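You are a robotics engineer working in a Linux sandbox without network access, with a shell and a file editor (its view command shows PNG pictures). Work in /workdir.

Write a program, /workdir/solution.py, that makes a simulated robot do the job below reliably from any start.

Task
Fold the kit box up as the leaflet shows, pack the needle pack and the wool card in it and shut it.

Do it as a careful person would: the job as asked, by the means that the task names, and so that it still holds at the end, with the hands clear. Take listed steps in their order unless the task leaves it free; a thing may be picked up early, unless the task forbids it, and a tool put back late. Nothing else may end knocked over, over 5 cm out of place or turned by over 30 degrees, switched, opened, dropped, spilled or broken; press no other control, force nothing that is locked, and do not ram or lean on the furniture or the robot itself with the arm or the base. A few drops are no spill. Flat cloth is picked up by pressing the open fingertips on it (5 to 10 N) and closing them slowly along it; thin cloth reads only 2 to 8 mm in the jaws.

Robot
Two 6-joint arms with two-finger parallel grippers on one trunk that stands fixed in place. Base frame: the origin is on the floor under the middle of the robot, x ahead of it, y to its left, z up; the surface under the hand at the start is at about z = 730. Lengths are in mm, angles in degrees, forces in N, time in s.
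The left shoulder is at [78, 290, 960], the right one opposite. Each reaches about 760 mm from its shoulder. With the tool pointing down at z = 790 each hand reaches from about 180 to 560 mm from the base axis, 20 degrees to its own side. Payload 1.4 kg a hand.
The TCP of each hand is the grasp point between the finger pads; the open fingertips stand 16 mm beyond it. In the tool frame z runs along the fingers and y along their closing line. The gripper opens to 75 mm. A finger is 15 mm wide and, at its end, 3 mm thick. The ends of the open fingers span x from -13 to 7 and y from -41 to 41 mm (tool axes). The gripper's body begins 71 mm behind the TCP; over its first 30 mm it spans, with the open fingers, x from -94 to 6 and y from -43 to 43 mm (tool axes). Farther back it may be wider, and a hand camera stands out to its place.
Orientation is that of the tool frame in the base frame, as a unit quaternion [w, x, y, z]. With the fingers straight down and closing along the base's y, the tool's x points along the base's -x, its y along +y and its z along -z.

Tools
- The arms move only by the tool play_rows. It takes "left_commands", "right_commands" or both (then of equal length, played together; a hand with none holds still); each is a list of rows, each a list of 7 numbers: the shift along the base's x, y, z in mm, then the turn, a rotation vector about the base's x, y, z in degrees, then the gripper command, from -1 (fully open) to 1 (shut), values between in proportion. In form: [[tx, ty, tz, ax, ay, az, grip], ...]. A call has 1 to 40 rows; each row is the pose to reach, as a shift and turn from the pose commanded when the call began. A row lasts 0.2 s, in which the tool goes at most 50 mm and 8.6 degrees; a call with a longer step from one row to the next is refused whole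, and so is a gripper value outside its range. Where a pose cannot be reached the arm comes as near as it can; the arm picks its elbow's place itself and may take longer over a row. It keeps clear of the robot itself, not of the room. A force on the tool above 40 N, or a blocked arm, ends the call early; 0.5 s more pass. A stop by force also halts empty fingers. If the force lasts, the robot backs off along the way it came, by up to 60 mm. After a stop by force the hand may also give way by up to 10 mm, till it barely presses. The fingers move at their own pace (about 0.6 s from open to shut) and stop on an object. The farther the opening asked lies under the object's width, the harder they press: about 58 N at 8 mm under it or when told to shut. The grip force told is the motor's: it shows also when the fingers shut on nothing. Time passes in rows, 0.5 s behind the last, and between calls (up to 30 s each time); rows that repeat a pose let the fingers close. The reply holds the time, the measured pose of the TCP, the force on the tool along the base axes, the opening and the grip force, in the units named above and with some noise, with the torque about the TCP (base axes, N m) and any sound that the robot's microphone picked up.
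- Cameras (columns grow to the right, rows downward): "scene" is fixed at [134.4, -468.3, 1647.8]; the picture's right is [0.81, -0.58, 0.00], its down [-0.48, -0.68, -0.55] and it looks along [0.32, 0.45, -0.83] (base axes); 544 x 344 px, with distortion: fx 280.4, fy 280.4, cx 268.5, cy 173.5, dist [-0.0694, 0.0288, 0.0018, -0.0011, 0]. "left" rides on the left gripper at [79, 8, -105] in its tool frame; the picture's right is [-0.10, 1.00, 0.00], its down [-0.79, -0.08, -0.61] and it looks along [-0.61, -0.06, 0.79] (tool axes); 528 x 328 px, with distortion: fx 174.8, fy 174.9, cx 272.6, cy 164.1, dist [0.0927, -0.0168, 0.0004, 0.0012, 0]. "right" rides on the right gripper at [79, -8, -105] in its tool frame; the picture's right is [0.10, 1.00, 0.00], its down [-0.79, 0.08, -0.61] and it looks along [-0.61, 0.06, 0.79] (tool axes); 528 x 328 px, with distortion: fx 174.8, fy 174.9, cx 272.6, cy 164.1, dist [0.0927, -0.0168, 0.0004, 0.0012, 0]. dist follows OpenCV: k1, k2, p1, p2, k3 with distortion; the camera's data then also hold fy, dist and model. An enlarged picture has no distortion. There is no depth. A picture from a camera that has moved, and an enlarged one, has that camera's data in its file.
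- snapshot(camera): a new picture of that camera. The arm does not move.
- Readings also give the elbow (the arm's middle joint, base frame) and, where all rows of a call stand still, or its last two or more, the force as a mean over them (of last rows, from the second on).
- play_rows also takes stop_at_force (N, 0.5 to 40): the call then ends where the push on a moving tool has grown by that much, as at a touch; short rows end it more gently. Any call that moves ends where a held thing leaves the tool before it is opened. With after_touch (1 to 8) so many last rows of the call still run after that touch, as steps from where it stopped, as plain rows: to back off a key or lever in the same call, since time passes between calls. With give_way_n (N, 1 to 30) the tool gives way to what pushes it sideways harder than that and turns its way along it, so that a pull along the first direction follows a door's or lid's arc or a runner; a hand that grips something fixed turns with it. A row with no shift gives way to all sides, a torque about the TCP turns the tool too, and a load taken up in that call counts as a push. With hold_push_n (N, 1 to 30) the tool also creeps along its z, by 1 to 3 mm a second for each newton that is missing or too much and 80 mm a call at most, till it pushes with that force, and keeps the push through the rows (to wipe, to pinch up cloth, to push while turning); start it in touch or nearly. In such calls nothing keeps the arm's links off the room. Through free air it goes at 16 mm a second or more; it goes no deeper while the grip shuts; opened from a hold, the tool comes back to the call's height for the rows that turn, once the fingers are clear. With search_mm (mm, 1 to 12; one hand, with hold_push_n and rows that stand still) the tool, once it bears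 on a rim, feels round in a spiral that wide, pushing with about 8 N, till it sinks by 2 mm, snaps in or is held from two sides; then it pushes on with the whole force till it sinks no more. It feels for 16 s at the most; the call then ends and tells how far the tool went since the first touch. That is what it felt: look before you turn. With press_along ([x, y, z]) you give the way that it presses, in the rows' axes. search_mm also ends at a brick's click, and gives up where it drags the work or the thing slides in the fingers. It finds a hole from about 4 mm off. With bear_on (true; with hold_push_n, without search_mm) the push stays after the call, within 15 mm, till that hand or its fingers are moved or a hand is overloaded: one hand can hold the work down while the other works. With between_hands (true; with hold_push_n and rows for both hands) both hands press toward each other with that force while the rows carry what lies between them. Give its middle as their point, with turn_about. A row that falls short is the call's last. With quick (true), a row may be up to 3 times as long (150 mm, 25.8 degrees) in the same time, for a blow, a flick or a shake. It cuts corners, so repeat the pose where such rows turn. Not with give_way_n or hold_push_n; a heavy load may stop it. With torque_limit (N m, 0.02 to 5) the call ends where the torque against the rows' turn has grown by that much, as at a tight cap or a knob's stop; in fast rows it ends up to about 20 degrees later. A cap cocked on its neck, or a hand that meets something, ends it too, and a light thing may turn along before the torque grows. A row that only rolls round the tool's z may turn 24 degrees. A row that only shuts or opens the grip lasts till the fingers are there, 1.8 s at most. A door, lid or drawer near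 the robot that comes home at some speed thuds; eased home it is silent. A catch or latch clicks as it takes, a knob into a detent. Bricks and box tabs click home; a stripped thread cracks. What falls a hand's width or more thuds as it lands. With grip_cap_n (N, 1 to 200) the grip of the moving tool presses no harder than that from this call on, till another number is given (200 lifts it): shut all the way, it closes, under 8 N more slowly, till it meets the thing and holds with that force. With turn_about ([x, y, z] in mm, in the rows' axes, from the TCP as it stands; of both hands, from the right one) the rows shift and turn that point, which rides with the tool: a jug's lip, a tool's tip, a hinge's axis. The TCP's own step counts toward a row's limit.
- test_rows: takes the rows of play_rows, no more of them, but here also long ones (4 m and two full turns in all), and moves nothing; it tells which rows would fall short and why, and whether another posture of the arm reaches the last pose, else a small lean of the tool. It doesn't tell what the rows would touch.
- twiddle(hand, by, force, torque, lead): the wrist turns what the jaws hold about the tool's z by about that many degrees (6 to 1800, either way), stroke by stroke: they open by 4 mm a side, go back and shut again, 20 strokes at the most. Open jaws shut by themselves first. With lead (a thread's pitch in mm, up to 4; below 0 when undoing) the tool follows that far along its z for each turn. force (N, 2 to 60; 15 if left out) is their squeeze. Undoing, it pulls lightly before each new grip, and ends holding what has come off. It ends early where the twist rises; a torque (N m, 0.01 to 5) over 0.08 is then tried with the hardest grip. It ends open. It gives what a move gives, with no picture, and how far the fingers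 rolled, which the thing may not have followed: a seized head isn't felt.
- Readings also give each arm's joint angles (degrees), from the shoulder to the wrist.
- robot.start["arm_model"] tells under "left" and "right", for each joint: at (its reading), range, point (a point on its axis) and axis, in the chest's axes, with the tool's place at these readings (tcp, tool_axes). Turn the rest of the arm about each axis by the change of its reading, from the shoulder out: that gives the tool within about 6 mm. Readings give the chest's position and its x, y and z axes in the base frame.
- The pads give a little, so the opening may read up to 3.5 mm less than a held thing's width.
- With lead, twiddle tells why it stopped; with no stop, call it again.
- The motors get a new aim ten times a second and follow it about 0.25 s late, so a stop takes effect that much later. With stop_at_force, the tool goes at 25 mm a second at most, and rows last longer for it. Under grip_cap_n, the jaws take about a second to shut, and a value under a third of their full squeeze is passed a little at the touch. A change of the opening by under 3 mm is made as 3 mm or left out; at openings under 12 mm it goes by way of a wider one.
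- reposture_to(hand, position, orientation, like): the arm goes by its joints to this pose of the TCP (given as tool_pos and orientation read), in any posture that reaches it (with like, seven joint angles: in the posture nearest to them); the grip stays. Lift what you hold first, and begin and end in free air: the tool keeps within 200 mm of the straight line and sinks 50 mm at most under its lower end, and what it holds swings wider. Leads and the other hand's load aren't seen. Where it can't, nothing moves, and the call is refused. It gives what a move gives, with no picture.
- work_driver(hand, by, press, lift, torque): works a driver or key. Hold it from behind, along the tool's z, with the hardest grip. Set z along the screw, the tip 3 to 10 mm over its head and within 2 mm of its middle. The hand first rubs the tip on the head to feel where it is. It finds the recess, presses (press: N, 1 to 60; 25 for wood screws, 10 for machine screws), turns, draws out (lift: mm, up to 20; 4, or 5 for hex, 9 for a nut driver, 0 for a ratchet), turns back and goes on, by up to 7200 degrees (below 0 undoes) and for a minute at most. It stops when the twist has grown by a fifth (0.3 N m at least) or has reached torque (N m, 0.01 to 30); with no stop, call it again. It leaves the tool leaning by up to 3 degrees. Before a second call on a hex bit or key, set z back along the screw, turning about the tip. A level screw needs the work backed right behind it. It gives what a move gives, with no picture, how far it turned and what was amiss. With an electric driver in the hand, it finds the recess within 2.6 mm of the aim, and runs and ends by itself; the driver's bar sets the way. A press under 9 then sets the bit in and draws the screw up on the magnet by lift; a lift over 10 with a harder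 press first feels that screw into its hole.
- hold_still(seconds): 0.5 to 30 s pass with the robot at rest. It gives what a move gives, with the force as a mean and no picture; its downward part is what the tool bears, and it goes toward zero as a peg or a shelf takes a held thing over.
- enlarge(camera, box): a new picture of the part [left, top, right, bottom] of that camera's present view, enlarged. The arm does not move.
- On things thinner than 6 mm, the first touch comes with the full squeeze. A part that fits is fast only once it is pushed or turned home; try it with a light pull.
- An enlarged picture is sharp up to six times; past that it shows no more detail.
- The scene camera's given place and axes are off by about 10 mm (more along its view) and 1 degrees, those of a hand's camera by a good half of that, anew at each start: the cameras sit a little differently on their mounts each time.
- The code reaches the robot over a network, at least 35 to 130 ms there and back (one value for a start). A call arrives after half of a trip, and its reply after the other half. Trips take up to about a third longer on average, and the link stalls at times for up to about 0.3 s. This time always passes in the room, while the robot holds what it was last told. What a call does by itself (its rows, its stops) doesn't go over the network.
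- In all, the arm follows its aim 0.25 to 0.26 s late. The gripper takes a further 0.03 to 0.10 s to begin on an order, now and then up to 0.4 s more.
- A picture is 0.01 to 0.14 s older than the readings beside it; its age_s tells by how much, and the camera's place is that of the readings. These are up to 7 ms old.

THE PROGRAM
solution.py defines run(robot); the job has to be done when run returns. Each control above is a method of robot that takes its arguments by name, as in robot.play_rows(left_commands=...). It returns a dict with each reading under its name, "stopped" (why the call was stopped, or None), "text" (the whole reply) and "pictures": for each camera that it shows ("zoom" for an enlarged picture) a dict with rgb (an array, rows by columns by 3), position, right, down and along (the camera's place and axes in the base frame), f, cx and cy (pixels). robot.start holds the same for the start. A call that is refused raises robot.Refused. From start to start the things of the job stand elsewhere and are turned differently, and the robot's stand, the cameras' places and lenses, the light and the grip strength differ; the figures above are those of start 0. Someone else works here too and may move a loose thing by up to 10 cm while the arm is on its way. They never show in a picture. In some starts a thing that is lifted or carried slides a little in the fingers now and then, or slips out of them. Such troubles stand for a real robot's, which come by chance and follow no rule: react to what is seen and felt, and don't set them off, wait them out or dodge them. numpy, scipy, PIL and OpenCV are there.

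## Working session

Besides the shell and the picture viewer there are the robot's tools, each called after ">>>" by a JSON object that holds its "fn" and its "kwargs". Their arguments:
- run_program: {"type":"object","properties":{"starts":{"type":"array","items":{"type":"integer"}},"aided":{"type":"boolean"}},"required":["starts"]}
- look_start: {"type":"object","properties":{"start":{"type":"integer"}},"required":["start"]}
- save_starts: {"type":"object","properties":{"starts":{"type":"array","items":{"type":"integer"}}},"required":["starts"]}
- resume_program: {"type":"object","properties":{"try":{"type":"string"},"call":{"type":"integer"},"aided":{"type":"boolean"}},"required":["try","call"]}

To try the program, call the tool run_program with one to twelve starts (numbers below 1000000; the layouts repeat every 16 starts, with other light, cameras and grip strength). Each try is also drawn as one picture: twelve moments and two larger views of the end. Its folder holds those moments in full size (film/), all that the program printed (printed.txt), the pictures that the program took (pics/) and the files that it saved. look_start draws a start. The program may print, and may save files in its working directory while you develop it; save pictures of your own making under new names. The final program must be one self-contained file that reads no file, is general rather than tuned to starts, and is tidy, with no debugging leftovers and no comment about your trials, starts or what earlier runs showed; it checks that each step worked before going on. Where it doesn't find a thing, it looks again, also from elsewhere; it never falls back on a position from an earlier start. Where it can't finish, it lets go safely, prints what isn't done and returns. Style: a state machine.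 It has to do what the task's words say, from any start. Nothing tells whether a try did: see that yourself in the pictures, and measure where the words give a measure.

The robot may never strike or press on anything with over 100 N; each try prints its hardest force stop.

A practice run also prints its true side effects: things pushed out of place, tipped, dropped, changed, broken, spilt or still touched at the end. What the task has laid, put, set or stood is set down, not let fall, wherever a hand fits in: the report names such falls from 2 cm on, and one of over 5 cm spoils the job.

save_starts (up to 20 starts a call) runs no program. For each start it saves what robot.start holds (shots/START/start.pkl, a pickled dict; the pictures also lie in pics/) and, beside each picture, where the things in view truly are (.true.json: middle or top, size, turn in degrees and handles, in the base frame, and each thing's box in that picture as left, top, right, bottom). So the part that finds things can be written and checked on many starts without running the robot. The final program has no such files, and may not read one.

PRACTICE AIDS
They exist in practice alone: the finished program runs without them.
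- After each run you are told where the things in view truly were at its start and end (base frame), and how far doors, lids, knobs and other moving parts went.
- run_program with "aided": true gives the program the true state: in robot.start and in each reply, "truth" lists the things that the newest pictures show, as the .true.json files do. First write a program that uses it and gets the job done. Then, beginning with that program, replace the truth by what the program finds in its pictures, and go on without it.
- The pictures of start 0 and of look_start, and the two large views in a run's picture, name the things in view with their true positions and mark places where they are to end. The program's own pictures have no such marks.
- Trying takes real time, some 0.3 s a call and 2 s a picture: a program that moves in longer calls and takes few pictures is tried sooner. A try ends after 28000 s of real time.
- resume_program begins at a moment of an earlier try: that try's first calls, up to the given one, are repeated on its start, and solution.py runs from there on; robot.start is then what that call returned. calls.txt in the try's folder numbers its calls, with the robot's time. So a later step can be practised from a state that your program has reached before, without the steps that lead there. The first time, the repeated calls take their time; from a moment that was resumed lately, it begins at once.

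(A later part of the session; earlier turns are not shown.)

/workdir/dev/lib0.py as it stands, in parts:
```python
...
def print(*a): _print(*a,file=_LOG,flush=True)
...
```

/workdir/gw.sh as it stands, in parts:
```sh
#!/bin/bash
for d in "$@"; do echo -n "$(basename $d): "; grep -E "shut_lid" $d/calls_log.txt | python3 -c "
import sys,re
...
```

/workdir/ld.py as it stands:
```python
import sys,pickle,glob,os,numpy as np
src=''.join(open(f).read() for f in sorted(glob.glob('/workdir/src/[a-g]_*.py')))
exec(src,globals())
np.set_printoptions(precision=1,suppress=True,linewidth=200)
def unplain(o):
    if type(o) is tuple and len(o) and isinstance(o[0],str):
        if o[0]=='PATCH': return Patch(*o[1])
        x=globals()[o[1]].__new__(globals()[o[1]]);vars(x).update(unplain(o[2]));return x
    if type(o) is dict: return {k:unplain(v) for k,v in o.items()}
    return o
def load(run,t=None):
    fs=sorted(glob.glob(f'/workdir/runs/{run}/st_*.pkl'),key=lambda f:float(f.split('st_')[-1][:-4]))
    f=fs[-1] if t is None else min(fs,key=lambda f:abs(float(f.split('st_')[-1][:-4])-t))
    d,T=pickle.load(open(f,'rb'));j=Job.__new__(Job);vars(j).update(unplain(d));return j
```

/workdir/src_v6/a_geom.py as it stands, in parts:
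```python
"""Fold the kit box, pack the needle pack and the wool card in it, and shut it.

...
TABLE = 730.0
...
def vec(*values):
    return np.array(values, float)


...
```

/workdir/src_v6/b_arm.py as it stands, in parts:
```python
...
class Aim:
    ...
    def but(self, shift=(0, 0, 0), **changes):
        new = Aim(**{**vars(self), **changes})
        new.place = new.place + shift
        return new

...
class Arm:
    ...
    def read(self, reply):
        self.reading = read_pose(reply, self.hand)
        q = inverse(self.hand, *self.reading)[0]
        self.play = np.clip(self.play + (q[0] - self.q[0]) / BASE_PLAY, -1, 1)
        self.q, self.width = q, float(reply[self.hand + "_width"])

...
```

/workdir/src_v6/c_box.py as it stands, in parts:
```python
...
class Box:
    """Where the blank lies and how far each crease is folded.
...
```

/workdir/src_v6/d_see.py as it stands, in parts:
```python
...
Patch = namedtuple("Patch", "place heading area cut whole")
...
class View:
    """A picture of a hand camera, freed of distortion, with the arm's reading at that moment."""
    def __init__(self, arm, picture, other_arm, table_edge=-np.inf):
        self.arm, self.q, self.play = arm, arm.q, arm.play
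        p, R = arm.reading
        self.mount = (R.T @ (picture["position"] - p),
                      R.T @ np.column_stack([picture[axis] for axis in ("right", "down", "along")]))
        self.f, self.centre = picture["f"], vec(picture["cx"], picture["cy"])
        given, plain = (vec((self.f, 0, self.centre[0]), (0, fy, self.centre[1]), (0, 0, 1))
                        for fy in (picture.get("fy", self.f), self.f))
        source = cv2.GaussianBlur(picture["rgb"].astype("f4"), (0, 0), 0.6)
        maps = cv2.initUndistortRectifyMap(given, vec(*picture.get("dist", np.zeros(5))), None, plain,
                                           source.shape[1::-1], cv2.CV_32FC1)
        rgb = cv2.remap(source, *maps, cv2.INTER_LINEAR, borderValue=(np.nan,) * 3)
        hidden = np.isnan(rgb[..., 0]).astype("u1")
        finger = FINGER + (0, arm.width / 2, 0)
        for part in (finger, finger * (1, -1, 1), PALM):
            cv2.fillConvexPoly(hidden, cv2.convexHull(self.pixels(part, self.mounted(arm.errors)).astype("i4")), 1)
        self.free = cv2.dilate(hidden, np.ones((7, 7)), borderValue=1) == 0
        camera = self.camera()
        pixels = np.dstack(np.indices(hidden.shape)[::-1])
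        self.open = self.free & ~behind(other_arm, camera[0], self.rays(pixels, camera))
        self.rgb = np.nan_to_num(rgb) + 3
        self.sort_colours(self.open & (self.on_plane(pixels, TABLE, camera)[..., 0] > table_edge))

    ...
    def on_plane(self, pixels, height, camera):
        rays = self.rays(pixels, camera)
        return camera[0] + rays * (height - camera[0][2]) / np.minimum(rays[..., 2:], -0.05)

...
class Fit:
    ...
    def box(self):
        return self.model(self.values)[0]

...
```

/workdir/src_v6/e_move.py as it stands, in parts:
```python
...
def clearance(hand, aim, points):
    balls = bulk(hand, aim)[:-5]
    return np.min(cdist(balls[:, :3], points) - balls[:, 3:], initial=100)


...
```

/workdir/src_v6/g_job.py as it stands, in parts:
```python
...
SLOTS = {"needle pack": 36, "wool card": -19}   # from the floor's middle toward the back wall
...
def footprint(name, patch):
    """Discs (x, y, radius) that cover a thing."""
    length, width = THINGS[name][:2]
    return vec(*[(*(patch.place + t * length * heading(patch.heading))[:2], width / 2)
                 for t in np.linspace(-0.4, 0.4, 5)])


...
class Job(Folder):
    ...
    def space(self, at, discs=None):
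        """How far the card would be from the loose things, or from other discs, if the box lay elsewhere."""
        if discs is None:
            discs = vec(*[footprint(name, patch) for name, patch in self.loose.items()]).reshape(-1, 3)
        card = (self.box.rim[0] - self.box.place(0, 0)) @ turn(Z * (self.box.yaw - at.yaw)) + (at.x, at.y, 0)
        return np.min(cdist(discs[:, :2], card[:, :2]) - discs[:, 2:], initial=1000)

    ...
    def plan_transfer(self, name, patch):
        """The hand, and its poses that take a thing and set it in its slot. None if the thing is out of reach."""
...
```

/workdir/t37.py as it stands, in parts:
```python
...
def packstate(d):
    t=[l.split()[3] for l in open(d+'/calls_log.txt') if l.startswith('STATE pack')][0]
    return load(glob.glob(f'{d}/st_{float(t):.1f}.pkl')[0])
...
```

```bash
cd /workdir; cat > /tmp/a.py <<'E'
exec(open('/workdir/ld.py').read())
import json,re
from PIL import Image
d='/workdir/runs/117_start172/pics/'
p=json.load(open(d+'1109_left.json'))
v=View.__new__(View);v.f=p['f'];v.centre=vec(p['cx'],p['cy'])
rgb=np.array(Image.open(d+'1109_left.png').convert('RGB')).astype('f4')
cam=(vec(*p['position']),np.column_stack([p[a] for a in('right','down','along')]))
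r,g,b=np.moveaxis(rgb,2,0);m=(g<0.42*r)&(b>g)&(r>80);m[:,:230]=0;m[140:]=0;m[:,350:]=0
pts=np.float32(np.argwhere(m)[:,::-1]);K=vec((p['f'],0,p['cx']),(0,p['fy'],p['cy']),(0,0,1))
P=v.on_plane(cv2.undistortPoints(pts[:,None],K,vec(*p['dist']))[:,0]*v.f+v.centre,745,cam)
mid,size,ang=cv2.minAreaRect(np.float32(P[:,:2]));print(mid,size,ang)
hd=ang+90*(size[1]>size[0])
def report(j,name,patch):
    hand,pick,put=j.plan_transfer(name,patch)
    return hand,[round(clearance(hand,a,j.box.standing),1) for a in(pick,put,put.but(75*Z))],round(j.space(j.box,footprint(name,patch)))
for run in sorted(glob.glob('/workdir/runs/115_*')):
    out=[]
    for l in open(run+'/calls_log.txt'):
        if l.startswith('STATE pack'):
            j=load(run.split('/')[-1],float(l.split()[3]))
            n=[k for k in SLOTS if k in j.loose]
            if n and j.plan_transfer(n[0],j.loose[n[0]]): out.append(report(j,n[0],j.loose[n[0]]))
            if run.endswith('140') and n==['wool card']: J=j
    print(run[-3:],out)
J.box=Box(411,-46,1,J.box.angles);print({k:round(x) for k,x in J.box.angles.items() if 'lid' in k or 'back w' in k})
for dy in (-20,-10,0,10,20,40):
    print(dy,report(J,'wool card',Patch(vec(mid[0],mid[1]+dy,TABLE),hd,0,0,1)))
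E
python3 /tmp/a.py | sed 's/np.float64//g'
```

```text
(498.5744323730469, 240.7901611328125) (79.13951873779297, 48.231544494628906) 4.668345928192139
136 [('right', [(72.4), (8.6), (48.9)], 145), ('right', [(74.8), (8.6), (48.9)], 148), ('left', [(100.0), (6.1), (41.7)], 213)]
137 [('right', [(100.0), (8.4), (49.2)], 142), ('left', [(100.0), (1.2), (33.5)], 227)]
138 [('right', [(87.6), (10.7), (54.8)], 124), ('left', [(100.0), (1.5), (34.2)], 173)]
139 [('right', [(100.0), (8.4), (49.2)], 159), ('left', [(84.4), (1.2), (33.5)], 116)]
140 [('right', [(97.5), (8.4), (49.2)], 115), ('left', [(100.0), (1.2), (33.5)], 158)]
141 [('right', [(100.0), (8.4), (49.9)], 157), ('left', [(100.0), (7.1), (49.1)], 179)]
142 [('right', [(100.0), (8.5), (49.2)], 191), ('left', [(45.5), (1.2), (33.5)], 88)]
143 [('right', [(100.0), (8.4), (49.2)], 137), ('left', [(100.0), (1.2), (33.5)], 208)]
144 [('right', [(79.8), (8.4), (49.2)], 104), ('left', [(100.0), (0.1), (34.6)], 203)]
145 [('right', [(98.7), (8.4), (49.2)], 133), ('left', [(100.0), (1.2), (33.5)], 128)]
146 [('right', [(100.0), (8.4), (49.2)], 196), ('left', [(100.0), (1.2), (33.5)], 129)]
147 [('right', [(92.1), (8.4), (49.2)], 122), ('left', [(100.0), (1.2), (33.5)], 199)]
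{'back wall': 33, 'lid': 2, 'left lid wing': 94, 'right lid wing': 85, 'lid flap': 62}
-20 ('left', [(4.0), (5.4), (40.8)], 1)
-10 ('left', [(10.8), (5.4), (40.8)], 11)
0 ('left', [(10.4), (6.1), (41.7)], 21)
10 ('left', [(6.3), (1.2), (33.5)], 31)
20 ('left', [(15.9), (1.2), (33.5)], 41)
40 ('left', [(35.5), (1.2), (33.5)], 61)
```

```bash
cd /workdir; cat > /tmp/m.py <<'E'
from PIL import Image,ImageDraw
import glob
def pics(n): return sorted(glob.glob(f'/workdir/runs/117_start{n}/pics/*_left.png')+glob.glob(f'/workdir/runs/117_start{n}/pics/*_right.png'),key=lambda f:int(f.split('/')[-1].split('_')[0]))
W=Image.new('RGB',(1600,750))
for r,n in enumerate((163,168,179)):
    P=pics(n)
    for i,p in enumerate((P[-7],P[-6],P[-3],P[-1])):
        im=Image.open(p).convert('RGB').resize((400,250));ImageDraw.Draw(im).text((4,4),f'{n} '+p.split("/")[-1],fill='red');W.paste(im,(400*i,250*r))
W.save('/tmp/p3.png')
E
python3 /tmp/m.py; cmp solution.py runs/117_start179/solution.py && cmp solution.py runs/116_start148/solution.py && echo "solution.py = tested file"; grep -n "print(\|^import\|^from" solution.py; grep -nic "debug\|todo\|start [0-9]\|run [0-9]" solution.py; grep -l "stopped a move" runs/11[67]_*/printed.txt | wc -l
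```

```text
solution.py = tested file
7:import copy
8:import re
9:from collections import Counter, namedtuple
10:from functools import cached_property
11:from itertools import product
13:import cv2
14:import numpy as np
15:from scipy.linalg import block_diag
16:from scipy.ndimage import map_coordinates
17:from scipy.optimize import least_squares
18:from scipy.spatial.distance import cdist
19:from scipy.spatial.transform import Rotation
1729:def footprint(name, patch):
1762:                print(f"While {STATES[self.state][0]}: {trouble}.")
1767:            print("Not done:", ", ".join(STATES[state][0] for state in list(STATES)[list(STATES).index(self.state):]))
1769:            print("The box is folded, packed and shut.")
1789:                print(f"While standing clear: {trouble}.")
1875:            discs = vec(*[footprint(name, patch) for name, patch in self.loose.items()]).reshape(-1, 3)
1898:        discs = footprint(name, patch)
1914:            plan = self.space(lane, footprint(name, patch)) < 27 and self.plan_shove(name, lane)
2116:                             for x, y, radius in footprint(name, self.loose[name])]
0
20
```

View /tmp/p3.png

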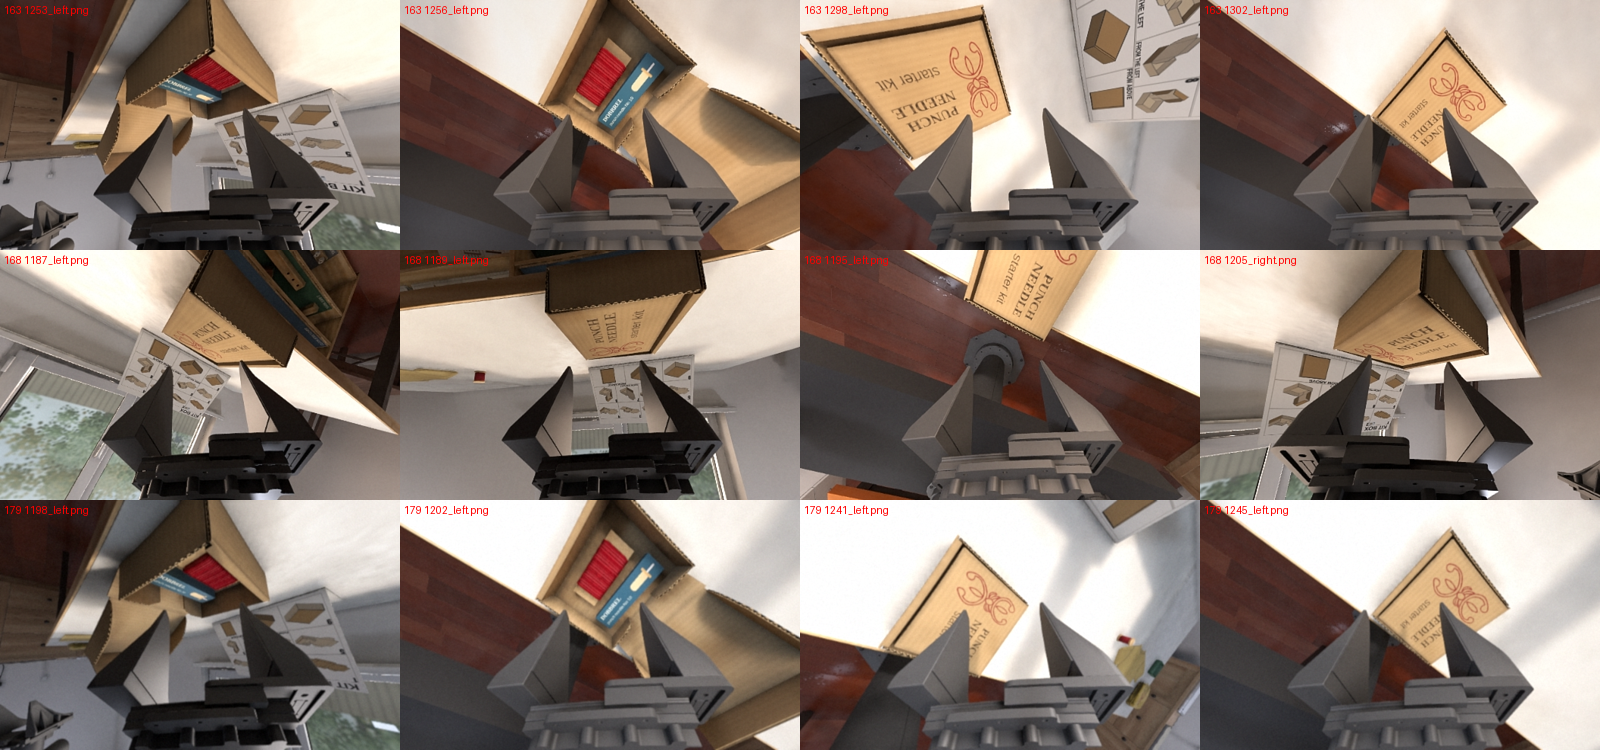

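```bash
cd /workdir; cp runs/117_start168/pics/$(ls runs/117_start168/pics | grep png | sort -n | tail -8 | head -1) /tmp/p168.png
```

```text
(no output)
```

View /tmp/p168.png

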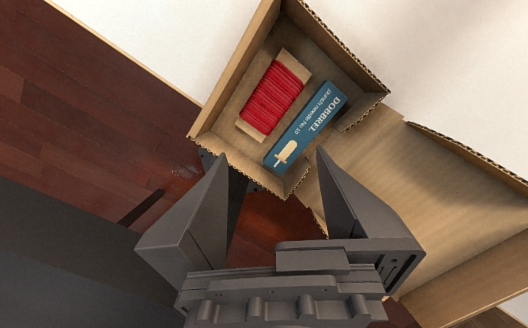

